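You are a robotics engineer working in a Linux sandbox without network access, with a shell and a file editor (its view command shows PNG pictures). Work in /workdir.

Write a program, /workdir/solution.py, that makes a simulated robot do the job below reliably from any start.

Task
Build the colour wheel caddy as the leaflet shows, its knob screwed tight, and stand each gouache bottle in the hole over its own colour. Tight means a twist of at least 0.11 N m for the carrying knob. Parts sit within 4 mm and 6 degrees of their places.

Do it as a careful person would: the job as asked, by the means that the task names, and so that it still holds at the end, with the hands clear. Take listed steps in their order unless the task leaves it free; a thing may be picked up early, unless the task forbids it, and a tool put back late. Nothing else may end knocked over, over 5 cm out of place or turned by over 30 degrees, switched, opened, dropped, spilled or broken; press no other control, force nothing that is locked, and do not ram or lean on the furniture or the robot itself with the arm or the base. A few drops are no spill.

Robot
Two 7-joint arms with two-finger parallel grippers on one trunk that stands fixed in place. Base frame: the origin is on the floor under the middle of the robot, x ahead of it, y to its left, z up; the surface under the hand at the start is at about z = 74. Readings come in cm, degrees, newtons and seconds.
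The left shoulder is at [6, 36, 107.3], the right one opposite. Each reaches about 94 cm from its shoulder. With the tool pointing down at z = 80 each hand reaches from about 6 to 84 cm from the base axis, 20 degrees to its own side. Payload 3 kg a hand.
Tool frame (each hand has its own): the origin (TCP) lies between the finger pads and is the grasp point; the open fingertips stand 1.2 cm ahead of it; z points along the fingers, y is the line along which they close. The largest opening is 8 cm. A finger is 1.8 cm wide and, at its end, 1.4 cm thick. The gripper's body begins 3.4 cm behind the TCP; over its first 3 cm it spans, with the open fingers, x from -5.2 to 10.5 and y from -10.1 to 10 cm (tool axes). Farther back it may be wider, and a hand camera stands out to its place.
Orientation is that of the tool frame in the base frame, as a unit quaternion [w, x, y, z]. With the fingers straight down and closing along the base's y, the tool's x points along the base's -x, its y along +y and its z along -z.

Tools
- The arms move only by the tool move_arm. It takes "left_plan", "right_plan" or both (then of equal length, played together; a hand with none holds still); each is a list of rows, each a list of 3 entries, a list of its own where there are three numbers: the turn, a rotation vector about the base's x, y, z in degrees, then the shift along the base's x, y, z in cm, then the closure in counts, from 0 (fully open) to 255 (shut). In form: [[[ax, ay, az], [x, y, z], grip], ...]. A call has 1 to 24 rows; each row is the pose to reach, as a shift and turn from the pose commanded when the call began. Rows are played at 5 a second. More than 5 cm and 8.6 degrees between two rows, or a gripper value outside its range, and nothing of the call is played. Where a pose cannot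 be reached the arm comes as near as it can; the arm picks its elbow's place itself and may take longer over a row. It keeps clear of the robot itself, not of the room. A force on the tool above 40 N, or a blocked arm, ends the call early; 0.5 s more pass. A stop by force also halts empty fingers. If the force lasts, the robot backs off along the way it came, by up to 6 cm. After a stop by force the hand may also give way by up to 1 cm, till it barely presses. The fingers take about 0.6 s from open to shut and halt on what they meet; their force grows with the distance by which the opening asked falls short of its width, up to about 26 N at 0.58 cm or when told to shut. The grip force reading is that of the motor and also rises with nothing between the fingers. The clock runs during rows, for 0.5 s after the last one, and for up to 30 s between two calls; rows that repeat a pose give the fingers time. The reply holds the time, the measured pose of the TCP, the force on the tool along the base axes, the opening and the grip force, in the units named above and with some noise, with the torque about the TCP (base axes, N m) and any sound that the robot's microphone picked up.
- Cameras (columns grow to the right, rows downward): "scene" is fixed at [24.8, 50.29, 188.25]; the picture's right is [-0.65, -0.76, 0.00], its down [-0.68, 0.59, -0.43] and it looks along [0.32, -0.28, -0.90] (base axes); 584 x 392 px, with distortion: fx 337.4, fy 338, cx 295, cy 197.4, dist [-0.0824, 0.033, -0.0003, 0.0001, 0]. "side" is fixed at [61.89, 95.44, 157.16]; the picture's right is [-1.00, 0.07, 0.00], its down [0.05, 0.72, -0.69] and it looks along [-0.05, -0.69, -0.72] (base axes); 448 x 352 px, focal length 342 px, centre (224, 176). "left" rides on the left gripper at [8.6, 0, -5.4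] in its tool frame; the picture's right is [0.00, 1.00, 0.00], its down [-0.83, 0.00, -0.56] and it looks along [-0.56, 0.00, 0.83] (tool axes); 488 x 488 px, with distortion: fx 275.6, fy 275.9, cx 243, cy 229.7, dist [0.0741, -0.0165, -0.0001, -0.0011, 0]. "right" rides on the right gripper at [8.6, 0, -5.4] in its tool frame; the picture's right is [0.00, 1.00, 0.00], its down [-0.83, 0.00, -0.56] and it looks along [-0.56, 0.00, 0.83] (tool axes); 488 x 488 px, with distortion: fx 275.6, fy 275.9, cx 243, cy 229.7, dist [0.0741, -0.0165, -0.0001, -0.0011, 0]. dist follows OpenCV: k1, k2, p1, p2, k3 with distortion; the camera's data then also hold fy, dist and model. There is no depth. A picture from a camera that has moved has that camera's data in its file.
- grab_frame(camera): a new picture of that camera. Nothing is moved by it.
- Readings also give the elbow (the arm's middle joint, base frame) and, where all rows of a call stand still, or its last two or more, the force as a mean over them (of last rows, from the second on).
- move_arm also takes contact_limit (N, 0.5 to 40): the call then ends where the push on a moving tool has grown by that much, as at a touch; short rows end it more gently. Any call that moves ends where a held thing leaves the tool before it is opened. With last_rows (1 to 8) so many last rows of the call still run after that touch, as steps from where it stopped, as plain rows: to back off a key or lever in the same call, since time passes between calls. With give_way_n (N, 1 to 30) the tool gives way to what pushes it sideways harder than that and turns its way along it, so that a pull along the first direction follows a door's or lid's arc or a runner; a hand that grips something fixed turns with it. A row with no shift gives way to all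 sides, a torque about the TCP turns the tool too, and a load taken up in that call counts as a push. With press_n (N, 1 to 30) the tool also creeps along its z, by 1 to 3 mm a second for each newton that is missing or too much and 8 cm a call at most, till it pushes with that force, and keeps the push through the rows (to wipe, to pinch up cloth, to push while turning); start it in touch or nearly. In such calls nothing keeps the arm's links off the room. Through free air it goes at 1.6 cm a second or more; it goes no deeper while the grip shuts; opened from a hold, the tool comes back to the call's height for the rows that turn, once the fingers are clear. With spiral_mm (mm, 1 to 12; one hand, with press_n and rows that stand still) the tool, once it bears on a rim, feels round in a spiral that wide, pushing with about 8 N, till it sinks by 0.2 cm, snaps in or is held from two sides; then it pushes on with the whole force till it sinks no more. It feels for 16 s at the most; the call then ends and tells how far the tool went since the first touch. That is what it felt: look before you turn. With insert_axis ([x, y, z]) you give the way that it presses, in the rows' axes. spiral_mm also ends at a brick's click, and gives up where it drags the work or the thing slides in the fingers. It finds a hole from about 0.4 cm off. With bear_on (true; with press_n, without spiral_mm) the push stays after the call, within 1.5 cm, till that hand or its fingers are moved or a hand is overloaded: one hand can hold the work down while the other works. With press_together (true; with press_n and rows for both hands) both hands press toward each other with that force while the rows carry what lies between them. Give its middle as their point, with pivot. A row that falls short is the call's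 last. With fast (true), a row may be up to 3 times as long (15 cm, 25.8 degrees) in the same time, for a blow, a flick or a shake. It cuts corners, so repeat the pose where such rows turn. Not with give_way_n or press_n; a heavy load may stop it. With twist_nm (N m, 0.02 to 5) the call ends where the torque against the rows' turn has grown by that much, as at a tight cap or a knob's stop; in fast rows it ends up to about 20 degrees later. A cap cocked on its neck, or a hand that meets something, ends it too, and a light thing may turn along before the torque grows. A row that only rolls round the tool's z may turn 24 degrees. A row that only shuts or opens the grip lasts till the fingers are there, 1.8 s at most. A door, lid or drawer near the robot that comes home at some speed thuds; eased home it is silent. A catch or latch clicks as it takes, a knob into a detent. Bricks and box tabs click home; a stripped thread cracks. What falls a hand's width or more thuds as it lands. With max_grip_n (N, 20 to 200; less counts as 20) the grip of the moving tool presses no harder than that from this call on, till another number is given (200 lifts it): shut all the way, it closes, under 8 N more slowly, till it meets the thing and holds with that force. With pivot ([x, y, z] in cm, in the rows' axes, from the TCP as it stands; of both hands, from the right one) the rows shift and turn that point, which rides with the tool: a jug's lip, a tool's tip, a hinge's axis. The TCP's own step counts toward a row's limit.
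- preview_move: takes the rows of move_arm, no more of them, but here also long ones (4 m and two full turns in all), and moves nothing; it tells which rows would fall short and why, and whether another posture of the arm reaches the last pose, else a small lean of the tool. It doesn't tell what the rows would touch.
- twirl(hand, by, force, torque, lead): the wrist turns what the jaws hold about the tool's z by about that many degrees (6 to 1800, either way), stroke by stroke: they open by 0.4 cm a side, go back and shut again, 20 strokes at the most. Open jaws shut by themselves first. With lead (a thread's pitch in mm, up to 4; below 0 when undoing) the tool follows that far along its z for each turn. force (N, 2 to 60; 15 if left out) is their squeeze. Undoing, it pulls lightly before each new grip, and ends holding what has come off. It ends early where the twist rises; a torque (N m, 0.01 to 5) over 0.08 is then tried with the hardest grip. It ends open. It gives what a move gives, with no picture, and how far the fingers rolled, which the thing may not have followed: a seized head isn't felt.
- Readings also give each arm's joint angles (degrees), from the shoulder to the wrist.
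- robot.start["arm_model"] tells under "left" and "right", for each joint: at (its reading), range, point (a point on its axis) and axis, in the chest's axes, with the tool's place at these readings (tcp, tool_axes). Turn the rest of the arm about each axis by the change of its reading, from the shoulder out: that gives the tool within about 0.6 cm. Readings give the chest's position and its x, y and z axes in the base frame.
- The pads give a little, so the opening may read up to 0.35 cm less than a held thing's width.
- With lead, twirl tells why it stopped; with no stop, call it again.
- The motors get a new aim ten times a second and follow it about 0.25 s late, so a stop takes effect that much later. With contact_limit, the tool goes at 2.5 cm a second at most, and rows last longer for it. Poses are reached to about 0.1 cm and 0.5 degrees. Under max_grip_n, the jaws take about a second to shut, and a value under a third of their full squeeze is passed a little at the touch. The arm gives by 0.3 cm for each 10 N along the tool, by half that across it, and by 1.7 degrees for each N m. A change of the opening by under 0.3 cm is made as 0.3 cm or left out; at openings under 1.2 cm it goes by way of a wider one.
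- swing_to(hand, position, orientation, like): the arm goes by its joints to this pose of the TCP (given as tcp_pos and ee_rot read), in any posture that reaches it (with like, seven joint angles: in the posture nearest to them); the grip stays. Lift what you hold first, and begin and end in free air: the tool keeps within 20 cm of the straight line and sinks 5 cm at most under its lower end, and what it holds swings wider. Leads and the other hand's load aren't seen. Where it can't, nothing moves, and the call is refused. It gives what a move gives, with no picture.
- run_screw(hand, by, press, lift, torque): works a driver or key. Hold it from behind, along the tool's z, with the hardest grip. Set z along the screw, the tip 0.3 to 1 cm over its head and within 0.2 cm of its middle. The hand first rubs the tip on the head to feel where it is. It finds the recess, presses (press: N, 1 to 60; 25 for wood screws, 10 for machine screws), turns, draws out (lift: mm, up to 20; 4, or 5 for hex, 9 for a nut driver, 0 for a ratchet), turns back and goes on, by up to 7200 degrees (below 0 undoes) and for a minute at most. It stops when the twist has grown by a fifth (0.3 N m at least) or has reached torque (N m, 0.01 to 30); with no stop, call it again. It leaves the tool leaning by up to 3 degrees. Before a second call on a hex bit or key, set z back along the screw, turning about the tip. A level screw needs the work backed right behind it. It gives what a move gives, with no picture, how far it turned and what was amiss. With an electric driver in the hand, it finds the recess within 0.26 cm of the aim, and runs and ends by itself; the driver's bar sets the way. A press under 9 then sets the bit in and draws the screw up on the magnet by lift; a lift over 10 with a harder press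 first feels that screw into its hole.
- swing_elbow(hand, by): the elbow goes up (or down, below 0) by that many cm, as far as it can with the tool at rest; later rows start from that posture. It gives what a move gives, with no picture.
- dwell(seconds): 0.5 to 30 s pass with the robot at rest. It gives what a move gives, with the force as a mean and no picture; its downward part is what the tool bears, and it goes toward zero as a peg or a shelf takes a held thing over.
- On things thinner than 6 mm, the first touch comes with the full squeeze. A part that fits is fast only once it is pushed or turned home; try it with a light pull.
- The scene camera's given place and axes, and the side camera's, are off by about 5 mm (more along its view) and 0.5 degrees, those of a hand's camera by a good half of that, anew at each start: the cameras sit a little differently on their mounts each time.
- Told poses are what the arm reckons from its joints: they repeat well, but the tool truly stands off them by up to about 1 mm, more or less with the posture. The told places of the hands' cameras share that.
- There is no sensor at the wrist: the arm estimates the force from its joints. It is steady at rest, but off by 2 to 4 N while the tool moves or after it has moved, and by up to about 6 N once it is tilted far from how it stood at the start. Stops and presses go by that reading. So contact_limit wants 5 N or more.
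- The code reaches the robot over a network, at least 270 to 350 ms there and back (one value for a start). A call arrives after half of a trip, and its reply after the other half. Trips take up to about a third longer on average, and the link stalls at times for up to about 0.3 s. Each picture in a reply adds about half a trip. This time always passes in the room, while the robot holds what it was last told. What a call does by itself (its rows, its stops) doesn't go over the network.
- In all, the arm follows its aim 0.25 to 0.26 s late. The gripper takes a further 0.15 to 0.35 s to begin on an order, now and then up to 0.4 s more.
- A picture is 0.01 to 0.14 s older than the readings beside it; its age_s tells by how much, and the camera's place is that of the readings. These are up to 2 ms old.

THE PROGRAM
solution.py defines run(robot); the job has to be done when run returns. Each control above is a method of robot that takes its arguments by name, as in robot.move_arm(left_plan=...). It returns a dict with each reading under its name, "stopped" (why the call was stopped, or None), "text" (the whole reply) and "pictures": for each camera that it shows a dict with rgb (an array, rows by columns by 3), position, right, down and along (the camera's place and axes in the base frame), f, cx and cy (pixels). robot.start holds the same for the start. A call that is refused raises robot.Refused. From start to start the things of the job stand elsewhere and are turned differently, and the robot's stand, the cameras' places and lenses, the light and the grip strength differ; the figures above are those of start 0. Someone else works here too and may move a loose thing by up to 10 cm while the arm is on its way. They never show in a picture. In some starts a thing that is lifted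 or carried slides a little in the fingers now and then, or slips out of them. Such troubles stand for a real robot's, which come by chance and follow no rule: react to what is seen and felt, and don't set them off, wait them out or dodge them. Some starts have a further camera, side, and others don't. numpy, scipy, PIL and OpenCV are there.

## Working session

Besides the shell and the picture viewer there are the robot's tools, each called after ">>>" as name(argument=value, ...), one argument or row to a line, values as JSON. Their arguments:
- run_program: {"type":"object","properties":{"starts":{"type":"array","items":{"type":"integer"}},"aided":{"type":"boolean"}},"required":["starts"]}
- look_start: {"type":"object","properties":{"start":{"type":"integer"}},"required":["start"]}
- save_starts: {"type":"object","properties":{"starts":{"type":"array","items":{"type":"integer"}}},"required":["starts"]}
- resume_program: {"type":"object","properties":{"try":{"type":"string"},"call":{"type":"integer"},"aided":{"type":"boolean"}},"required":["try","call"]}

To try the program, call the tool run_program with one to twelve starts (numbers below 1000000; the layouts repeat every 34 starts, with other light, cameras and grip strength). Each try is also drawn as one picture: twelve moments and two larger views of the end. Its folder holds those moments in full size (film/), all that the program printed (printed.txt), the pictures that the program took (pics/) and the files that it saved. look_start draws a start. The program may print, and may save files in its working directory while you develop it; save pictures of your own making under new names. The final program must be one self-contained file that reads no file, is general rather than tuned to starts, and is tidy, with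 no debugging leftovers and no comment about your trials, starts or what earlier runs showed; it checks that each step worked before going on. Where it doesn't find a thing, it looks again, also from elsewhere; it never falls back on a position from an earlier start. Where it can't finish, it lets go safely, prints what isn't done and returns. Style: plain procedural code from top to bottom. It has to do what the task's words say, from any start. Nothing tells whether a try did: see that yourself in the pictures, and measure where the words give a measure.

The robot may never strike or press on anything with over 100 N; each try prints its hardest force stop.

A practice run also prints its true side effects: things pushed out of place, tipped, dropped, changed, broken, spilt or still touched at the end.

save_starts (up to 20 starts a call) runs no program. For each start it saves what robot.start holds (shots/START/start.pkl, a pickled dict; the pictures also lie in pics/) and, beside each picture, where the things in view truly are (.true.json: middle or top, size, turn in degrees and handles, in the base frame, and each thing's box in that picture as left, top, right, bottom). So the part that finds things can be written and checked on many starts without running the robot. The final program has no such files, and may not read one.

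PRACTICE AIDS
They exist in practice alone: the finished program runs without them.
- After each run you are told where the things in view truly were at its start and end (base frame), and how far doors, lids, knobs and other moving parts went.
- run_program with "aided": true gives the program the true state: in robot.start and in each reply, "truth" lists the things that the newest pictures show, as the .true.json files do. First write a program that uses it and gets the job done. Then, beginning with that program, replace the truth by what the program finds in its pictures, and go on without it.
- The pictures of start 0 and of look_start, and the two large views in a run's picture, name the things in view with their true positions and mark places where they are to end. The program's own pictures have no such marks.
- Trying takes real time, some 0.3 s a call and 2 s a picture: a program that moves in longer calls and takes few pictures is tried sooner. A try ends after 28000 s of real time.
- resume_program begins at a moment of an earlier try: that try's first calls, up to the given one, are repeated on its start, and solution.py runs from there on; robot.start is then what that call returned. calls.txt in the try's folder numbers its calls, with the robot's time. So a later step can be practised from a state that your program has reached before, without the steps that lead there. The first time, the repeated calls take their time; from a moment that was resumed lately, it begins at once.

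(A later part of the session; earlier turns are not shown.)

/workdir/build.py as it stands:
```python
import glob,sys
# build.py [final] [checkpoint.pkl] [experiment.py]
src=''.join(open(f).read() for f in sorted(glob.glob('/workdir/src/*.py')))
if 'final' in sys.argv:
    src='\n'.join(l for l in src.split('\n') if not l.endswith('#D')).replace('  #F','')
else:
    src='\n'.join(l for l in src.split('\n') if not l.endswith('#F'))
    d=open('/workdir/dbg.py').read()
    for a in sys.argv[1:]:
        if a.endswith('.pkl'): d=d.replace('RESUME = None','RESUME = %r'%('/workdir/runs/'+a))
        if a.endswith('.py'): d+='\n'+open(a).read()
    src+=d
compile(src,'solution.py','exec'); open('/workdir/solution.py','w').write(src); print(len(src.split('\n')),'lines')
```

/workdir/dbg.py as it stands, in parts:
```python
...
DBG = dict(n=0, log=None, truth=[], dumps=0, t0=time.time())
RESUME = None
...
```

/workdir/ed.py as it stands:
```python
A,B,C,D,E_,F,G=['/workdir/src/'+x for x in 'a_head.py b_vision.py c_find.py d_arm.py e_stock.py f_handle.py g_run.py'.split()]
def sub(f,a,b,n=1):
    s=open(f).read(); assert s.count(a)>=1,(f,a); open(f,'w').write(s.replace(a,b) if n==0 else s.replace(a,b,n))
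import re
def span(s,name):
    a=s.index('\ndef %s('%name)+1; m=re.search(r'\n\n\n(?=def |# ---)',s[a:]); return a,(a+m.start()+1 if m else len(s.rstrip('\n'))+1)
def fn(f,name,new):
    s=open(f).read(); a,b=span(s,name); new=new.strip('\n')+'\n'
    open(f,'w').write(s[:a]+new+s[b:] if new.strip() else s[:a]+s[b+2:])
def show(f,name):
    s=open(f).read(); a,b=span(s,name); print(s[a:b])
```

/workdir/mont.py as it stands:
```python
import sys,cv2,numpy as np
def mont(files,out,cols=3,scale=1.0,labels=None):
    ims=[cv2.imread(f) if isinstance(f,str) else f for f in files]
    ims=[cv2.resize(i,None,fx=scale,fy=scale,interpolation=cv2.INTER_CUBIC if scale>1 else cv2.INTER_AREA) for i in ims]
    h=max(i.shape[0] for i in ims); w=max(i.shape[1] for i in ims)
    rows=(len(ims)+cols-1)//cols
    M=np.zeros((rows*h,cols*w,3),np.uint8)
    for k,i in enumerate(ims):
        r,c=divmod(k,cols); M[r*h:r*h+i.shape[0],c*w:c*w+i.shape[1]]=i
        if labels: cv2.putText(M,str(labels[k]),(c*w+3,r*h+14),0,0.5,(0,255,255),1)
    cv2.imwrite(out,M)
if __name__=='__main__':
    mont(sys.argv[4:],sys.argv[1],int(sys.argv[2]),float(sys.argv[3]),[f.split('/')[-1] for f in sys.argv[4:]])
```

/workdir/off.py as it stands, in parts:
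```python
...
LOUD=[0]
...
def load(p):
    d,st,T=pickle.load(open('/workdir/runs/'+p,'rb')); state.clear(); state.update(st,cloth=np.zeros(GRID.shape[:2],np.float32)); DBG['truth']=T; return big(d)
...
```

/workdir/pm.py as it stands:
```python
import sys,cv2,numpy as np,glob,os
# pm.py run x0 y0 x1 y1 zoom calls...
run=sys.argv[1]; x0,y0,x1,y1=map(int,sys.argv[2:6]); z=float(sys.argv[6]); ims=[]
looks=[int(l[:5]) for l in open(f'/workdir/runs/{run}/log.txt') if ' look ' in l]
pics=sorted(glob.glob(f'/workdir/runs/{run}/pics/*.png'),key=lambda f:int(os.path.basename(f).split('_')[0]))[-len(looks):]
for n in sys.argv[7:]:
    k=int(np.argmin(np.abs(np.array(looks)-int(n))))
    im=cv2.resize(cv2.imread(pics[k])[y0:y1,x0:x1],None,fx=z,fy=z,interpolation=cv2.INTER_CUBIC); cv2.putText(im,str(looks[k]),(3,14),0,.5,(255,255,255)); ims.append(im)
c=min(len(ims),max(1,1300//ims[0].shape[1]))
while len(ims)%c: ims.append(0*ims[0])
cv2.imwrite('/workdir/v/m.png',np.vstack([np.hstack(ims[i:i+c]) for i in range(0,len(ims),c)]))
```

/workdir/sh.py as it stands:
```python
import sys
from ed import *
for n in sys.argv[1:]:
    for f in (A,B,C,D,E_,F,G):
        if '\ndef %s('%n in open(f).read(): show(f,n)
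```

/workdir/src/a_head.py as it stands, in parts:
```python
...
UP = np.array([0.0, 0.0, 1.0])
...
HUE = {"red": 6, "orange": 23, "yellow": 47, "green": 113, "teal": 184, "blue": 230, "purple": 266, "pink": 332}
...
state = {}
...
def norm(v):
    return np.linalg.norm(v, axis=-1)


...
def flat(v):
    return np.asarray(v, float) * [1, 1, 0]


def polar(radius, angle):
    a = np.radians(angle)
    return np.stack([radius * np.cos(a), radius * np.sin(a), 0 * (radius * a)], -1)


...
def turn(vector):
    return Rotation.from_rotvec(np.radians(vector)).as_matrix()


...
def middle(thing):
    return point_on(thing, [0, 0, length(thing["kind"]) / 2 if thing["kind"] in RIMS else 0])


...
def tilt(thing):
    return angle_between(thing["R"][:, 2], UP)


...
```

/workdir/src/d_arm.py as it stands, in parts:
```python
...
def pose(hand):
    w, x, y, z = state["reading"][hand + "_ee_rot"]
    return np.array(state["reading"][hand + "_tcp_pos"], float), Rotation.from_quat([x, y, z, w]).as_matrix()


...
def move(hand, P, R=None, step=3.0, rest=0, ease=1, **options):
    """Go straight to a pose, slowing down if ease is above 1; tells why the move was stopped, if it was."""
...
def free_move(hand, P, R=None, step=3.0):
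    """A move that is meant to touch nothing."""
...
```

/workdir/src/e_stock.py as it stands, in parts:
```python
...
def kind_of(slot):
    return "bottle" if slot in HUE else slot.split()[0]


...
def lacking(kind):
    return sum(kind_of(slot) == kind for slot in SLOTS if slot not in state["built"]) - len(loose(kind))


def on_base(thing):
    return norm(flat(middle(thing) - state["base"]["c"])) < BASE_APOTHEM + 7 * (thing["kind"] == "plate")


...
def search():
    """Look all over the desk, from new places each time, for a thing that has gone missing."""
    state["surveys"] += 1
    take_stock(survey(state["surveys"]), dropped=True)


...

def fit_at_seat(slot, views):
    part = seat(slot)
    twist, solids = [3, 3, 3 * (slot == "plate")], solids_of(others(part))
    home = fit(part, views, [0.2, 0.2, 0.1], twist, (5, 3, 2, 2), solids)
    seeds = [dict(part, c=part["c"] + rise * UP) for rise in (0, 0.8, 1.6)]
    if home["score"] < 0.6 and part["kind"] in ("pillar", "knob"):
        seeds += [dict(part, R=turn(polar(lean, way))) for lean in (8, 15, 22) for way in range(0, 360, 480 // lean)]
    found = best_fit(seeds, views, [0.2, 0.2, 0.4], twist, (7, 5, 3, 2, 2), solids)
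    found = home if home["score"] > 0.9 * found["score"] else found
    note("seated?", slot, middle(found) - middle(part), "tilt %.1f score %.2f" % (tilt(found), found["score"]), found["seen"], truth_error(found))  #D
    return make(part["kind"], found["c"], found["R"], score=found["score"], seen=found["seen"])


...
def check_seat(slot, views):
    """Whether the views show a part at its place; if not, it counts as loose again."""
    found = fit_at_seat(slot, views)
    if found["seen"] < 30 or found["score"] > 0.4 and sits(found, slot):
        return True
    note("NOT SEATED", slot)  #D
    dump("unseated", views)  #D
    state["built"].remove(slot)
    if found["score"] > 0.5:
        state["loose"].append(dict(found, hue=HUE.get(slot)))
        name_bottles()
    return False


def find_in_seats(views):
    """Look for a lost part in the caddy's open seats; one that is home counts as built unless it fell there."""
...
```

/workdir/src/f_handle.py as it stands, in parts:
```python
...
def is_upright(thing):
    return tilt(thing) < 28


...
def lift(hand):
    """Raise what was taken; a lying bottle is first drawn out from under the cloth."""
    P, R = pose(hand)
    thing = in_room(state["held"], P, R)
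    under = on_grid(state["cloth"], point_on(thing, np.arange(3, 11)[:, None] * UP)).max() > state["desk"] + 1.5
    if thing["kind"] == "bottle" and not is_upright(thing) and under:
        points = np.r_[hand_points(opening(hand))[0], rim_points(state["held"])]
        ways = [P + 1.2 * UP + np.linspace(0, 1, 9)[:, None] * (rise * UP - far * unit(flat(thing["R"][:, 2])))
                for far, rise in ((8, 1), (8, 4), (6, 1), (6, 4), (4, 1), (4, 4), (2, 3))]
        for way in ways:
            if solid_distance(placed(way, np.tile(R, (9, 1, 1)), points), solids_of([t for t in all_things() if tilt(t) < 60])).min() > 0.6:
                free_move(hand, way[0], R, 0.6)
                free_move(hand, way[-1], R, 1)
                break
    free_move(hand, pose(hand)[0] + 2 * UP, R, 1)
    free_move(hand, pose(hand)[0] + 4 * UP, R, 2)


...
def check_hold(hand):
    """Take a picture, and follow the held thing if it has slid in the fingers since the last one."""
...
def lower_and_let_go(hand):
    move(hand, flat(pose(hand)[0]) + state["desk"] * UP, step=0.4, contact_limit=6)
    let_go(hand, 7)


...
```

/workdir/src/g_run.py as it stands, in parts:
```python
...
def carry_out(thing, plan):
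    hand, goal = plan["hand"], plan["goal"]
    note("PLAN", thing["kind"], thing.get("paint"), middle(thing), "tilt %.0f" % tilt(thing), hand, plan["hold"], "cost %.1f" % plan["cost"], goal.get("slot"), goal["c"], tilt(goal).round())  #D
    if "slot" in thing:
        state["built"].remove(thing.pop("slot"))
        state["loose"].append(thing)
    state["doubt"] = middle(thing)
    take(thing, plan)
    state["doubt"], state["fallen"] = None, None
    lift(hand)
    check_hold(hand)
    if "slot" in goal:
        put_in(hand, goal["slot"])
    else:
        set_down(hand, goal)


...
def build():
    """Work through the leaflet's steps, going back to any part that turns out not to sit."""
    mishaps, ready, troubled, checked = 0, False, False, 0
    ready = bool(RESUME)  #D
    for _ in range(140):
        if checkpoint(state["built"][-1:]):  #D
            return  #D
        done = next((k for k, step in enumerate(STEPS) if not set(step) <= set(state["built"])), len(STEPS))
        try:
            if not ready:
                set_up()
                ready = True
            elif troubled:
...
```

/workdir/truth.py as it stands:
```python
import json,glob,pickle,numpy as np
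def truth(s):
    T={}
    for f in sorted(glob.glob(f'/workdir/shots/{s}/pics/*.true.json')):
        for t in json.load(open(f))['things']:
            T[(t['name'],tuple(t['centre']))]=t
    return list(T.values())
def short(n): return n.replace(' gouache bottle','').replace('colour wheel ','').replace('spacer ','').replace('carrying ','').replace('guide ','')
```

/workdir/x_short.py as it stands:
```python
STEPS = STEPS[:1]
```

```bash
cd /workdir && sed -n 1,62p src/a_head.py && python3 pm.py 063_start303 0 0 488 488 1 505 507 509
```

```text
"""Build the colour wheel caddy and stand each gouache bottle over its own colour.

Lengths are in cm and angles in degrees. A thing is a dict with its kind, its
origin "c" and its axes "R" (z runs along its own upright axis).
"""
from functools import partial
from itertools import product

import cv2
import numpy as np
from scipy.optimize import least_squares, linear_sum_assignment
from scipy.spatial.transform import Rotation

UP = np.array([0.0, 0.0, 1.0])
HANDS = ("left", "right")
SIDE = {"left": 1, "right": -1}
TOOL_DOWN = np.diag([-1.0, 1.0, -1.0])
STRAIGHT_ELBOW, LINK_RADIUS, RELEASE_SLACK, SNUG = 38, 6.2, 0.9, 0.5
CAMERA_AT = np.array([8.6, 0.0, -5.4])
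CAMERA_AXES = np.array([[0, 1, 0], [-0.82687, 0, -0.5624], [-0.5624, 0, 0.82687]])

# The paints' hues, in the order of the base's sectors (anticlockwise from above), and the leaflet's steps.
HUE = {"red": 6, "orange": 23, "yellow": 47, "green": 113, "teal": 184, "blue": 230, "purple": 266, "pink": 332}
PILLARS = ("pillar 1", "pillar 2", "pillar 3", "pillar 4")
STEPS = (PILLARS, ("plate",), ("knob",), ("green", "yellow", "orange", "red"), ("pink", "purple", "blue", "teal"))
SLOTS = sum(STEPS, ())
ROD_GRIP, KNOB_GRIP, KNOB_TWIST, EASY_REACH, AWKWARD, MISHAP_LIMIT = 6.5, 5.2, 0.3, 73.5, 11, 30
MISHAP_LIMIT = 9  #D

# Nominal sizes; one common scale is measured on the base.
BASE_APOTHEM, PLATE_APOTHEM = 10.5, 9.1
BOTTLE_RING, PIN_RING, PLATE_HOLE = 6.774, 3.39, 1.67
BASE_THICK, PLATE_THICK, BOARD_THICK = 2.2, 0.6, 0.6
POCKET_DEPTH, PEG, PILLAR_BODY, BOSS = 0.87, 0.8, 4.0, 1.6
BOARD_HALF, DESK_HEIGHT, DESK_FRONT = (17.0, 40.0), 74.0, 42.0
LEAFLET_HALF, LEAFLET_TALL, LEAFLET_LEAN = 21.0, 29.7, 22.5
HOLDERS_AT, HOLDERS_HALF = np.array([-12.35, 26.2, 0]), np.array([1.7, 9.9, 1.25])
# Each kind as a stack of cylinders (from, to, radius) along its z, and the rims (z, radius) that show.
STACK = {"pillar": [(0, 0.8, 0.36), (0.8, 4.8, 0.75), (4.8, 5.6, 0.36)],
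         "bottle": [(0, 7.2, 1.58), (7.2, 10.0, 1.27)],
         "knob": [(0, 3.95, 1.07), (3.95, 6.15, 1.72), (6.15, 6.5, 1.3)],
         "plate": [(-0.6, 0, 9.5), (0, 1.6, 1.59)],
         "base": [(-2.2, 0, 11.0), (0, 7.4, 0.36)],
         "board": [], "leaflet": []}
RIMS = {"pillar": [(0, 0.3), (0.8, 0.75), (4.8, 0.75), (5.6, 0.3)],
        "bottle": [(0.05, 1.58), (1.1, 1.58), (4.25, 1.58), (7.6, 1.27), (10.0, 1.27), (10.0, 0.89)],
        "knob": [(0, 1.07), (6.5, 1.3)]}

# The part of the desk that is searched, as a grid.
CELL = 0.2
GRID = np.stack(np.meshgrid(np.arange(22, 112, CELL), np.arange(-78, 76, CELL), [0.0], indexing="ij"), -1)[:, :, 0]

state = {}


# ---------------------------------------------------------------- geometry

def norm(v):
    return np.linalg.norm(v, axis=-1)


def unit(v):
```

View /workdir/v/m.png

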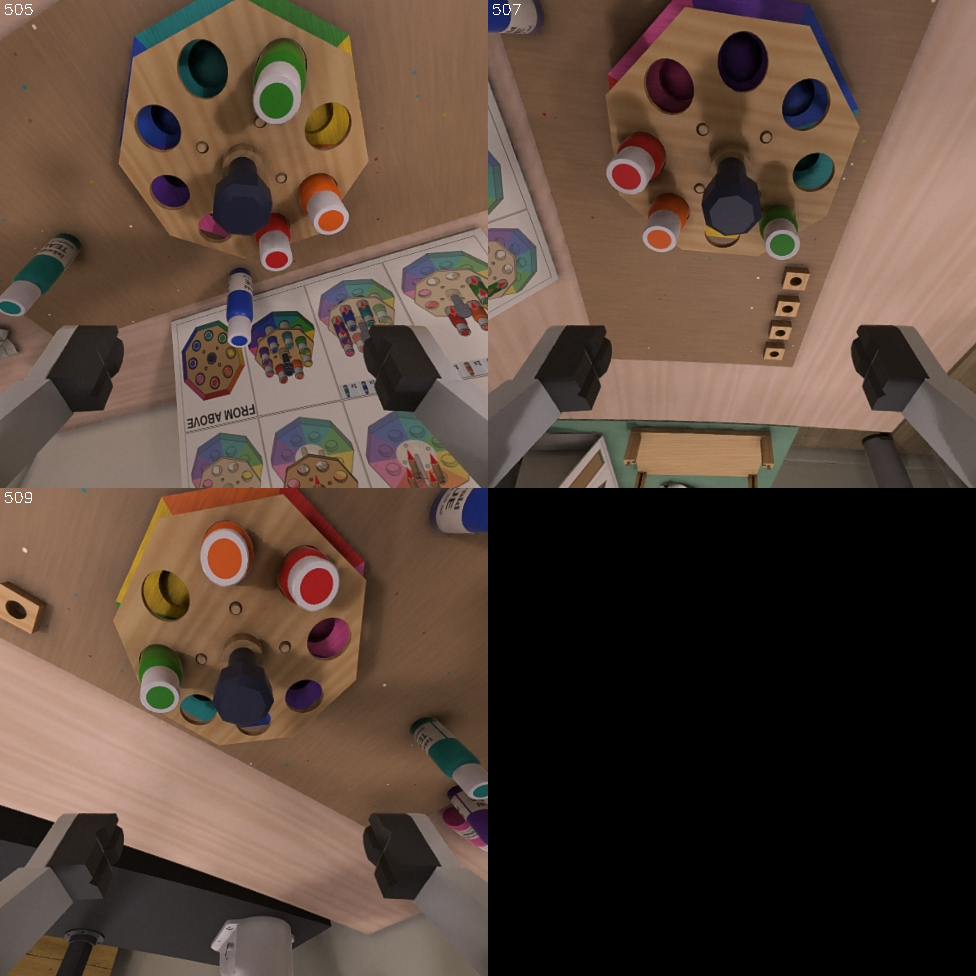

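```bash
cd /workdir && cat > /tmp/p.py <<'EOF'
from ed import *
sub(E_, '''def fit_at_seat(slot, views):
''', '''def fit_at_seat(slot, views):
    """The best fit of a part that is home in its seat, stands proud of it or leans in the hole."""
''')
sub(E_, '''    if home["score"] < 0.6 and part["kind"] in ("pillar", "knob"):
        seeds += [dict(part, R=turn(polar(lean, way))) for lean in (8, 15, 22) for way in range(0, 360, 480 // lean)]
''', '''    if home["score"] < 0.6 and slot != "plate":
        leans, rises, pivot = ((6, 12), (0.8, 2, 3.2, 4.4), 5.0) if slot in HUE else ((8, 15, 22), (0,), 0)
        seeds += [dict(part, c=part["c"] + pivot * UP + (rise - pivot) * R[:, 2], R=R)
                  for lean, rise in product(leans, rises) for R in turn(polar(lean, np.arange(0, 360, 480 / lean)))]
''')
sub(E_, '''        found = fit_at_seat(slot, views)
        if not lacking(kind_of(slot)) or found["score"] < 0.55 or found["seen"] < 60:
            continue
''', '''        found = lacking(kind_of(slot)) and fit_at_seat(slot, views)
        if not found or found["score"] < 0.55 or found["seen"] < 60:
            continue
''')
sub(F, '''    """Raise what was taken; a lying bottle is first drawn out from under the cloth."""''',
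 '''    """Raise what was taken; a bottle is drawn lengthwise out of the caddy or from under the cloth."""''')
sub(F, '''    free_move(hand, pose(hand)[0] + 2 * UP, R, 1)
    free_move(hand, pose(hand)[0] + 4 * UP, R, 2)
''', '''    out = thing["R"][:, 2] if thing["kind"] == "bottle" and is_upright(thing) and on_base(thing) else UP
    free_move(hand, pose(hand)[0] + 2 * out, R, 1)
    free_move(hand, pose(hand)[0] + 4 * out, R, 2)
''')
EOF
PYTHONPATH=. python3 /tmp/p.py && cat > t87.py <<'EOF'
from off import *
LOUD[0]=1
V=load('063_start303/d_recover_0509.pkl'); t0=time.time()
find_in_seats(V); print(time.time()-t0)
for t in state['loose']: print(t['paint'],middle(t),tilt(t),t['score'])
EOF
python3 t87.py; python3 sh.py find_standing_bottles find_lying_bottle
```

```text
seated? yellow [ 0.26 -0.26  2.06] tilt 12.3 score 0.22 644 TRUE[orange e[-4.14  2.23  2.05] tilt 12.3/0]
seated? green [ 0.05 -0.14  0.75] tilt 12.3 score 0.74 548 TRUE[green e[-0.04 -0.   -0.06] tilt 12.3/13]
12.240981101989746
teal [ 67.69 -20.55  80.33] 0.0 0.7906671231426299
purple [ 62.36 -33.34  80.55] 0.0 0.7314737996051321
blue [82.95 -5.31 80.37] 0.0 0.7790354700699368
yellow [ 80.8  -36.05  80.5 ] 0.0 0.8227737299438252
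pink [ 58.15 -40.54  76.63] 89.87875624975266 0.730607314409272
green [63.26  9.3  82.44] 12.267692487710274 0.7425797290470437
def find_standing_bottles(views, things, floor):
    response, found = ring_response(views, floor, length("bottle"), (1.27, 0.89)), []
    for value, place, _ in peaks(lambda R: response, [0], 14, 2.5, free_floor(floor, things, 1)):
        bottle = refine(make("bottle", place), views, things + found, 0.4)
        cap = mean_likeness(side_colours(bottle, views, things + found, 8.3, 9.5), "white")
        if value > 0.25 and bottle["score"] > 0.5 and cap > 0.5 and abs(bottle["c"][2] - place[2]) < 0.9:
            found.append(bottle)
    return found

def find_lying_bottle(views, things, floor, paint):
    field, scale = paint_field(views, floor.min() + 2.6, paint), state["scale"]
    zones = [(patch(-4.9, -3.9, -1.2, 1.3), 1), (patch(-0.6, 2.2, -1.2, 1.3), 0.7), (patch(-3.5, -1.2, -1, 1.1), -0.7),
             (patch(-6.6, -5.8, -1.2, 1.3), -0.5), (patch(-5, 2, 2.2, 2.8), -0.4), (patch(-5, 2, -2.7, -2.1), -0.4)]
    points = scale * np.concatenate([p for p, _ in zones])
    weights = np.concatenate([np.full(len(p), w / len(p)) for p, w in zones])
    best = dict(merit=0)
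    for value, place, yaw in peaks(lambda R: respond(field, points @ R.T, weights), np.arange(0, 360, 12), 4, 3, free_floor(floor, things, 0.5)):
        if value < 0.25:
            break
        seeds = [lying("bottle", place + (1.58 * scale + 5 * np.sin(np.radians(rise))) * UP, yaw + more, rise)
                 for more, rise in ((0, 0), (-15, 5), (15, 5), (0, 14))]
        for bottle in (refine(seed, views, things, 0.9) for seed in seeds):
            foot = mean_likeness(side_colours(bottle, views, things, 0.3, 0.9), paint)
            label = mean_likeness(side_colours(bottle, views, things, 1.4, 3.6), "white")
            body = mean_likeness(side_colours(bottle, views, things, 4.6, 6.8), paint)
            merit = bottle["score"] * foot * min(label / 0.6, 1) * (1 + body)
            if merit > best["merit"]:
                best = dict(bottle, merit=merit)
    return [polish(best, views, things)] if best["merit"] > 0.25 else []
```

```bash
cd /workdir && cat > /tmp/p.py <<'EOF'
from ed import *
sub(G, "    ready = bool(RESUME)  #D\n", "    ready, troubled = bool(RESUME), DBG.get('troubled', False)  #D\n")
EOF
PYTHONPATH=. python3 /tmp/p.py && printf 'DBG["troubled"] = True\nSTEPS = STEPS[:4]\n' > x_short.py && python3 build.py 063_start303/c_0494.pkl x_short.py; cat x_drop.py; awk '$1>=770 && $1<=862' runs/063_start292/log.txt | grep -E "PLAN|feel|MISHAP|hold|seated" | cut -c1-200
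```

```text
2366 lines

DROPS = dict(plate=3, knob=2, bottle=3, pillar=0)
_put_in = put_in
MISHAP_LIMIT = 22
def put_in(hand, slot):
    kind = kind_of(slot)
    rng = DBG.setdefault("rng", np.random.default_rng(int(1000 * abs(state["base"]["c"][1]))))
    if DROPS[kind] and (kind != "bottle" or rng.random() < 0.4):
        DROPS[kind] -= 1
        P, R = choose_release(hand, seat(slot))
        rise = dict(plate=7.5, knob=6, bottle=11, pillar=9)[kind]
        off = unit(flat(pose(hand)[0] - P)) @ turn([0, 0, rng.uniform(-25, 25)]) * rng.choice([0.5, 2, 4, 6, 9, 12, 15])
        try:
            travel(hand, P + off + rise * UP, R)
        except RuntimeError:
            travel(hand, P + 0.2 * off + rise * UP, R)
        note("MISHAP forced drop", kind, off)
        set_opening(hand, opening(hand) + 1)
        set_opening(hand, opening(hand) + 0.4)
        shut(hand)
        raise RuntimeError("dropped")
    return _put_in(hand, slot)
DBG["patience"] = 30
 771 t1445.5 r2053 hold bottle same 0.94 TRUE[purple e[ 0.46  0.63 -0.07] tilt 0.4/9]
 774 t1448.7 r2057 hold bottle same 0.99 TRUE[purple e[ 0.48  0.56 -0.13] tilt 0.2/9]
 778 t1457.0 r2069 feel [0. 0. 0.] at [-0.02  0.05  5.  ] tool [0.02 0.05] [-0.7, 3.2, 5.0]
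 779 t1457.0 r2070 hold bottle same 0.94 TRUE[purple e[ 0.49  0.69 -0.16] tilt 0.4/10]
 783 t1464.2 r2082 feel [ 0.   -0.08  0.  ] at [ 0.   -0.09  5.01] tool [-0.06 -0.07] [-1.5, 4.2, 3.4]
 784 t1464.2 r2083 hold bottle same 0.99 TRUE[purple e[ 0.5   0.68 -0.15] tilt 0.2/10]
 788 t1471.9 r2096 feel [0.1 0.  0. ] at [0.19 0.06 5.  ] tool [ 0.18 -0.09] [-0.8, 2.3, 2.7]
 789 t1471.9 r2097 hold bottle same 0.95 TRUE[purple e[ 0.49  0.67 -0.16] tilt 0.5/11]
 793 t1479.0 r2109 feel [-0.12 -0.04  0.  ] at [-0.14 -0.05  5.02] tool [-0.13  0.06] [-1.6, 3.3, 3.8]
 794 t1479.0 r2110 hold bottle same 0.98 TRUE[purple e[ 0.58  0.69 -0.15] tilt 0.3/11]
 798 t1486.6 r2122 feel [0.06 0.06 0.  ] at [0.03 0.1  4.98] tool [0.09 0.05] [-1.9, 2.8, 2.6]
 799 t1486.6 r2123 hold bottle same 0.98 TRUE[purple e[ 0.59  0.74 -0.18] tilt 0.2/12]
 803 t1493.9 r2135 feel [ 0.12 -0.06  0.  ] at [ 0.14 -0.07  5.  ] tool [ 0.06 -0.15] [0.4, 3.4, 3.2]
 804 t1493.9 r2136 hold bottle same 0.98 TRUE[purple e[ 0.6   0.81 -0.18] tilt 0.1/13]
 808 t1501.5 r2148 feel [-0.12  0.08  0.  ] at [-0.1   0.08  5.01] tool [-0.01  0.12] [-1.0, 2.7, 2.7]
 809 t1501.5 r2150 hold bottle same 0.99 TRUE[purple e[ 0.66  0.77 -0.17] tilt 0.3/13]
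 813 t1508.6 r2161 feel [-0.06 -0.16  0.  ] at [-0.03 -0.13  5.01] tool [-0.11 -0.08] [-1.1, 3.1, 4.3]
 814 t1508.6 r2163 hold bottle same 0.99 TRUE[purple e[ 0.68  0.84 -0.16] tilt 0.4/13]
 818 t1516.1 r2176 feel [ 0.06 -0.02  0.  ] at [0.07 0.   4.98] tool [ 0.06 -0.05] [-1.3, 2.8, 4.1]
 819 t1518.4 r2179 MISHAP the bottle does not go in at call 819
 823 t1524.2 r2186 hold bottle same 0.95 TRUE[purple e[ 0.99  0.28 -0.17] tilt 0.3/13]
 825 t1526.8 r2189 hold bottle same 0.99 TRUE[purple e[ 0.99  0.37 -0.2 ] tilt 0.3/13]
 848 t1574.0 r2227 seated? red [ 0.02 -0.01 -0.01] tilt 0.4 score 0.83 210 TRUE[red e[0.07 0.07 0.04] tilt 0.4/0]
 848 t1574.0 r2227 seated? orange [ 0.01  0.01 -0.02] tilt 0.5 score 0.79 207 TRUE[orange e[0.1  0.15 0.03] tilt 0.5/0]
 848 t1574.0 r2227 seated? green [-0.03 -0.03 -0.03] tilt 0.2 score 0.77 218 TRUE[green e[0.12 0.08 0.02] tilt 0.2/0]
 848 t1574.0 r2227 seated? yellow [-0.    0.06 -0.03] tilt 0.2 score 0.76 219 TRUE[yellow e[0.11 0.12 0.02] tilt 0.2/0]
 848 t1574.0 r2227 seated? teal [ 0.07 -0.04 -0.04] tilt 0.9 score 0.77 214 TRUE[teal e[0.11 0.09 0.01] tilt 0.9/0]
 848 t1574.0 r2229 seated? blue [-0.02 -0.05  0.  ] tilt 0.7 score 0.21 291 TRUE[teal e[ 2.47 -4.09  0.05] tilt 0.7/0]
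 848 t1574.0 r2230 seated? purple [-0.04  0.01 -0.01] tilt 0.7 score 0.25 210 TRUE[red e[-5.36 -7.04  0.04] tilt 0.7/0]
 848 t1574.0 r2230 seated? pink [-0.01  0.01  0.01] tilt 0.5 score 0.26 208 TRUE[red e[-1.17 -4.59  0.05] tilt 0.5/0]
 848 t1574.0 r2234 PLAN bottle pink [88.74 -5.43 79.09] tilt 0 right ((9.0, -42, 0, 1.8), (0)) cost 4.4 pink [75.84 14.7  75.59] 0.0
 860 t1600.1 r2260 hold bottle same -0.05 TRUE[pink e[-0.66  6.08  8.95] tilt 0.5/88]
 860 t1600.1 r2263 hold bottle  0.11 [-0.03  0.06 -0.07] turn [-0.05  0.18  0.05] score 0.15/0.57 gain -0.00/-0.54 TRUE[pink e[-0.66  6.08  8.95] tilt 0.5/88]
 861 t1604.0 r2265 MISHAP the bottle has slipped out of the fingers at call 861
```

>>> resume_program(
  try="063_start303",
  call=494,
  aided=true,
)

```text
start 303: the program ran to its end; ended at 1224 s after 120 calls; force stops 0; side effects: none; picture: runs/064_start303/film.png
truly, at the start (base frame, cm): colour wheel base middle [67.3, 3.7, 80.3], turned -95.0 degrees; spacer pillar middle [56.2, 38.7, 78.3], turned -169.0 degrees; spacer pillar middle [47.2, 24.4, 77.7], turned 44.0 degrees; spacer pillar middle [52.1, 29.5, 75.7], turned -93.0 degrees; spacer pillar middle [52.4, 20.9, 77.7], turned -45.0 degrees; guide plate middle [75.3, 39.4, 76.6], turned -90.0 degrees; red gouache bottle middle [71.6, -29.4, 80.4], turned -89.0 degrees; orange gouache bottle middle [81.3, -11.8, 80.4], turned -110.0 degrees; yellow gouache bottle middle [80.8, -36.1, 80.4], turned 9.0 degrees; green gouache bottle middle [80.6, -28.7, 80.4], turned -126.0 degrees; teal gouache bottle middle [67.7, -20.4, 80.4], turned -47.0 degrees; blue gouache bottle middle [82.8, -5.2, 80.4], turned -103.0 degrees; purple gouache bottle middle [62.3, -33.4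, 80.4], turned 3.0 degrees; pink gouache bottle middle [58.2, -40.5, 76.6], turned 170.0 degrees; carrying knob middle [39.8, -11.1, 76.6], turned 122.0 degrees; painted t-shirt middle [68.7, -50.6, 77.9], its own corners (two of the hem, then the upper outer ends) [[69.2, -42.5, 75.1], [68.9, -50.1, 75.1], [58.6, -54.4, 75.1], [77.0, -45.8, 75.1]], the middle of its top edge [65.8, -58.7, 75.5], 21% lying open
truly, at the end (base frame, cm): colour wheel base middle [67.3, 4.2, 80.3], turned -97.0 degrees; spacer pillar middle [69.8, 6.2, 79.7], turned -136.0 degrees; spacer pillar middle [65.2, 6.7, 79.7], turned -103.0 degrees; spacer pillar middle [69.3, 1.6, 79.7], turned -175.0 degrees; spacer pillar middle [64.7, 2.1, 79.6], turned -72.0 degrees; guide plate middle [67.3, 4.2, 82.7], turned 174.0 degrees; red gouache bottle middle [73.9, 3.4, 81.7], turned -97.0 degrees; orange gouache bottle middle [72.5, 8.2, 81.7], turned -62.0 degrees; yellow gouache bottle middle [68.1, 10.7, 81.7], turned 68.0 degrees; green gouache bottle middle [63.2, 9.3, 81.7], turned -99.0 degrees; teal gouache bottle middle [67.7, -20.4, 80.4], turned -47.0 degrees; blue gouache bottle middle [82.8, -5.2, 80.4], turned -103.0 degrees; purple gouache bottle middle [62.4, -33.3, 80.4], turned 3.0 degrees; pink gouache bottle middle [58.2, -40.5, 76.6], turned 170.0 degrees; carrying knob middle [67.3, 4.1, 86.9], turned 76.0 degrees
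built 10 calls 614 real 1154
```

```bash
cd /workdir && cat > t88.py <<'EOF'
import glob,re
for f in sorted(glob.glob('runs/0[3-6]*/log.txt')):
    ev=None; plan=''
    for l in open(f):
        if ' PLAN ' in l: plan=l; n0=int(l[:5])
        m=re.search(r'hold (\w+) SLID ([0-9.]+) (\[.*?\])',l)
        if m and float(m.group(2))>0.9 and not ev and plan: ev=(m.group(1),m.group(2),m.group(3),int(l[:5])-n0,re.search(r'tilt \d+',plan).group(0))
        if ev and ('MISHAP' in l or 'CHECKPOINT' in l):
            print(ev[0],f[5:17],*ev[1:],l[20:75].strip() if 'MISHAP' in l else 'ok'); ev=None
EOF
python3 t88.py | sort; cat > t89.py <<'EOF'
import glob,re,collections
c=collections.Counter()
for f in sorted(glob.glob('runs/0[5-6]*/log.txt')):
    L=open(f).read().split('\n')
    if any('forced' in l for l in L): continue
    g=None
    for i,l in enumerate(L):
        if 'at grip' in l: g=int(l[:5])
        if 'MISHAP' in l and 'slipped' in l and g:
            c[(l.split('MISHAP the ')[1].split()[0],int(l[:5])-g)]+=1
print(sorted(c.items()))
EOF
python3 t89.py
```

```text
bottle 032_start96/ 8.32 [3.   0.01 1.89] 15 tilt 82 ISHAP no way to set the bottle down as it is held at ca
bottle 033_start80/ 1.78 [-1.    0.01  1.42] 13 tilt 0 ok
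bottle 036_start138 1.68 [-0.29 -0.02  1.65] 11 tilt 0 ok
bottle 036_start138 2.05 [ 0.87 -0.17  1.77] 12 tilt 0 ISHAP the bottle does not go in at call 1480
bottle 036_start139 2.13 [-0.76  0.02  1.94] 13 tilt 0 ISHAP forced drop bottle [-4.25 -4.23  0.  ]
bottle 036_start153 2.05 [ 0.76 -0.03  1.86] 12 tilt 0 ok
bottle 038_start206 2.11 [-1.15  0.1   1.72] 13 tilt 0 ok
bottle 038_start208 2.07 [ 0.26 -0.01  2.04] 12 tilt 0 ISHAP the bottle has slipped out of the fingers at call
bottle 038_start214 2.03 [ 0.5  -0.02  1.97] 12 tilt 0 ISHAP the bottle has slipped out of the fingers at call
bottle 041_start225 2.06 [-2.04  0.1  -0.05] 18 tilt 90 ok
bottle 050_start217 1.98 [1.5  0.16 1.24] 13 tilt 0 ISHAP no way to set the bottle down as it is held at ca
bottle 053_start232 1.01 [-0.67  0.    0.52] 18 tilt 98 ok
bottle 053_start233 2.08 [-0.38  0.02  2.03] 13 tilt 0 ISHAP the bottle has slipped out of the fingers at call
bottle 053_start234 1.29 [-0.14  0.01  0.58] 18 tilt 83 ok
bottle 053_start234 1.90 [-0.68  0.08  1.74] 12 tilt 0 ok
bottle 058_start209 2.17 [-0.83  0.01  2.  ] 13 tilt 0 ok
bottle 058_start244 0.91 [-0.36  0.02  0.48] 16 tilt 90 ok
bottle 061_start278 1.44 [-0.29 -0.02  0.59] 16 tilt 90 ok
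bottle 061_start279 1.90 [-1.07 -0.01  1.57] 13 tilt 0 ok
bottle 063_start289 2.05 [0.74 0.01 1.89] 12 tilt 0 ok
bottle 063_start292 2.15 [ 0.5  -0.03  1.98] 13 tilt 0 ISHAP the bottle does not go in at call 819
bottle 063_start303 2.08 [-0.36 -0.02  2.04] 12 tilt 0 ISHAP the bottle has slipped out of the fingers at call
knob 038_start215 1.92 [-0.07  0.01  1.9 ] 13 tilt 0 ok
knob 055_start244 2.59 [ 0.24  0.17 -2.35] 19 tilt 0 ISHAP the caddy was not found again at call 675
pillar 034_start154 1.38 [0.64 0.   1.21] 58 tilt 0 ok
pillar 035_start143 1.56 [ 0.53 -0.05  0.37] 17 tilt 90 ok
pillar 063_start303 2.03 [-0.61 -0.05  1.92] 25 tilt 0 ok
pillar 063_start305 0.97 [-0.15  0.01  0.95] 24 tilt 0 ok
pillar 063_start305 2.34 [-1.3  -0.05  1.93] 20 tilt 0 ok
pillar 063_start306 1.03 [-0.07 -0.01  0.78] 26 tilt 0 ok
pillar 063_start306 2.06 [-1.46 -0.    1.45] 17 tilt 0 ok
[(('bottle', 3), 2), (('bottle', 4), 19), (('bottle', 5), 3), (('bottle', 6), 7), (('bottle', 7), 12), (('bottle', 8), 1), (('bottle', 9), 2), (('bottle', 10), 2), (('knob', 4), 1), (('knob', 6), 1), (('pillar', 6), 1), (('pillar', 7), 2), (('pillar', 8), 3), (('pillar', 25), 1), (('plate', 4), 1), (('plate', 6), 1)]
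```

```bash
cd /workdir && cat > /tmp/p.py <<'EOF'
from ed import *
sub(G, '''    state["doubt"], state["fallen"] = None, None
    lift(hand)
    check_hold(hand)
''', '''    state["doubt"], state["fallen"], taken = None, None, state["held"]
    lift(hand)
    check_hold(hand)
    if norm(state["held"]["c"] - taken["c"]) > 1.4 and tilt(thing) < 3 and thing["kind"] != "pillar":
        lower_and_let_go(hand)
        raise RuntimeError(f"the {thing['kind']} slid to the fingertips and was put back")
''')
sub(F, "move(hand, flat(pose(hand)[0]) + state[\"desk\"] * UP, step=0.4, contact_limit=6)", "move(hand, flat(pose(hand)[0]) + state[\"desk\"] * UP, step=0.4, contact_limit=6)")
EOF
PYTHONPATH=. python3 /tmp/p.py && python3 sh.py carry_out lower_and_let_go; grep -n "troubled" src/g_run.py
```

```text
def carry_out(thing, plan):
    hand, goal = plan["hand"], plan["goal"]
    note("PLAN", thing["kind"], thing.get("paint"), middle(thing), "tilt %.0f" % tilt(thing), hand, plan["hold"], "cost %.1f" % plan["cost"], goal.get("slot"), goal["c"], tilt(goal).round())  #D
    if "slot" in thing:
        state["built"].remove(thing.pop("slot"))
        state["loose"].append(thing)
    state["doubt"] = middle(thing)
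    take(thing, plan)
    state["doubt"], state["fallen"], taken = None, None, state["held"]
    lift(hand)
    check_hold(hand)
    if norm(state["held"]["c"] - taken["c"]) > 1.4 and tilt(thing) < 3 and thing["kind"] != "pillar":
        lower_and_let_go(hand)
        raise RuntimeError(f"the {thing['kind']} slid to the fingertips and was put back")
    if "slot" in goal:
        put_in(hand, goal["slot"])
    else:
        set_down(hand, goal)

def lower_and_let_go(hand):
    move(hand, flat(pose(hand)[0]) + state["desk"] * UP, step=0.4, contact_limit=6)
    let_go(hand, 7)

128:    mishaps, ready, troubled, checked = 0, False, False, 0
129:    ready, troubled = bool(RESUME), DBG.get('troubled', False)  #D
138:            elif troubled:
140:                troubled = False
158:            mishaps, troubled = mishaps + (1 if ready else 8), ready
```

```bash
cd /workdir && python3 build.py final && wc -l solution.py && grep -n "pkl\|open(\|DBG\|truth" solution.py | head; python3 -c "import ast;ast.parse(open('solution.py').read())"; ls runs | tail -5
```

```text
2240 lines
2239 solution.py
063_start303
063_start305
063_start306
063_start310
064_start303
```

```bash
cd /workdir && ls -la solution.py && head -30 solution.py && cat build.py
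```

```text
-rw-r--r-- 1 agent agent 110457 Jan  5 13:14 solution.py
"""Build the colour wheel caddy and stand each gouache bottle over its own colour.

Lengths are in cm and angles in degrees. A thing is a dict with its kind, its
origin "c" and its axes "R" (z runs along its own upright axis).
"""
from functools import partial
from itertools import product

import cv2
import numpy as np
from scipy.optimize import least_squares, linear_sum_assignment
from scipy.spatial.transform import Rotation

UP = np.array([0.0, 0.0, 1.0])
HANDS = ("left", "right")
SIDE = {"left": 1, "right": -1}
TOOL_DOWN = np.diag([-1.0, 1.0, -1.0])
STRAIGHT_ELBOW, LINK_RADIUS, RELEASE_SLACK, SNUG = 38, 6.2, 0.9, 0.5
CAMERA_AT = np.array([8.6, 0.0, -5.4])
CAMERA_AXES = np.array([[0, 1, 0], [-0.82687, 0, -0.5624], [-0.5624, 0, 0.82687]])

# The paints' hues, in the order of the base's sectors (anticlockwise from above), and the leaflet's steps.
HUE = {"red": 6, "orange": 23, "yellow": 47, "green": 113, "teal": 184, "blue": 230, "purple": 266, "pink": 332}
PILLARS = ("pillar 1", "pillar 2", "pillar 3", "pillar 4")
STEPS = (PILLARS, ("plate",), ("knob",), ("green", "yellow", "orange", "red"), ("pink", "purple", "blue", "teal"))
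SLOTS = sum(STEPS, ())
ROD_GRIP, KNOB_GRIP, KNOB_TWIST, EASY_REACH, AWKWARD, MISHAP_LIMIT = 6.5, 5.2, 0.3, 73.5, 11, 30

# Nominal sizes; one common scale is measured on the base.
BASE_APOTHEM, PLATE_APOTHEM = 10.5, 9.1
import glob,sys
# build.py [final] [checkpoint.pkl] [experiment.py]
src=''.join(open(f).read() for f in sorted(glob.glob('/workdir/src/*.py')))
if 'final' in sys.argv:
    src='\n'.join(l for l in src.split('\n') if not l.endswith('#D')).replace('  #F','')
else:
    src='\n'.join(l for l in src.split('\n') if not l.endswith('#F'))
    d=open('/workdir/dbg.py').read()
    for a in sys.argv[1:]:
        if a.endswith('.pkl'): d=d.replace('RESUME = None','RESUME = %r'%('/workdir/runs/'+a))
        if a.endswith('.py'): d+='\n'+open(a).read()
    src+=d
compile(src,'solution.py','exec'); open('/workdir/solution.py','w').write(src); print(len(src.split('\n')),'lines')
```

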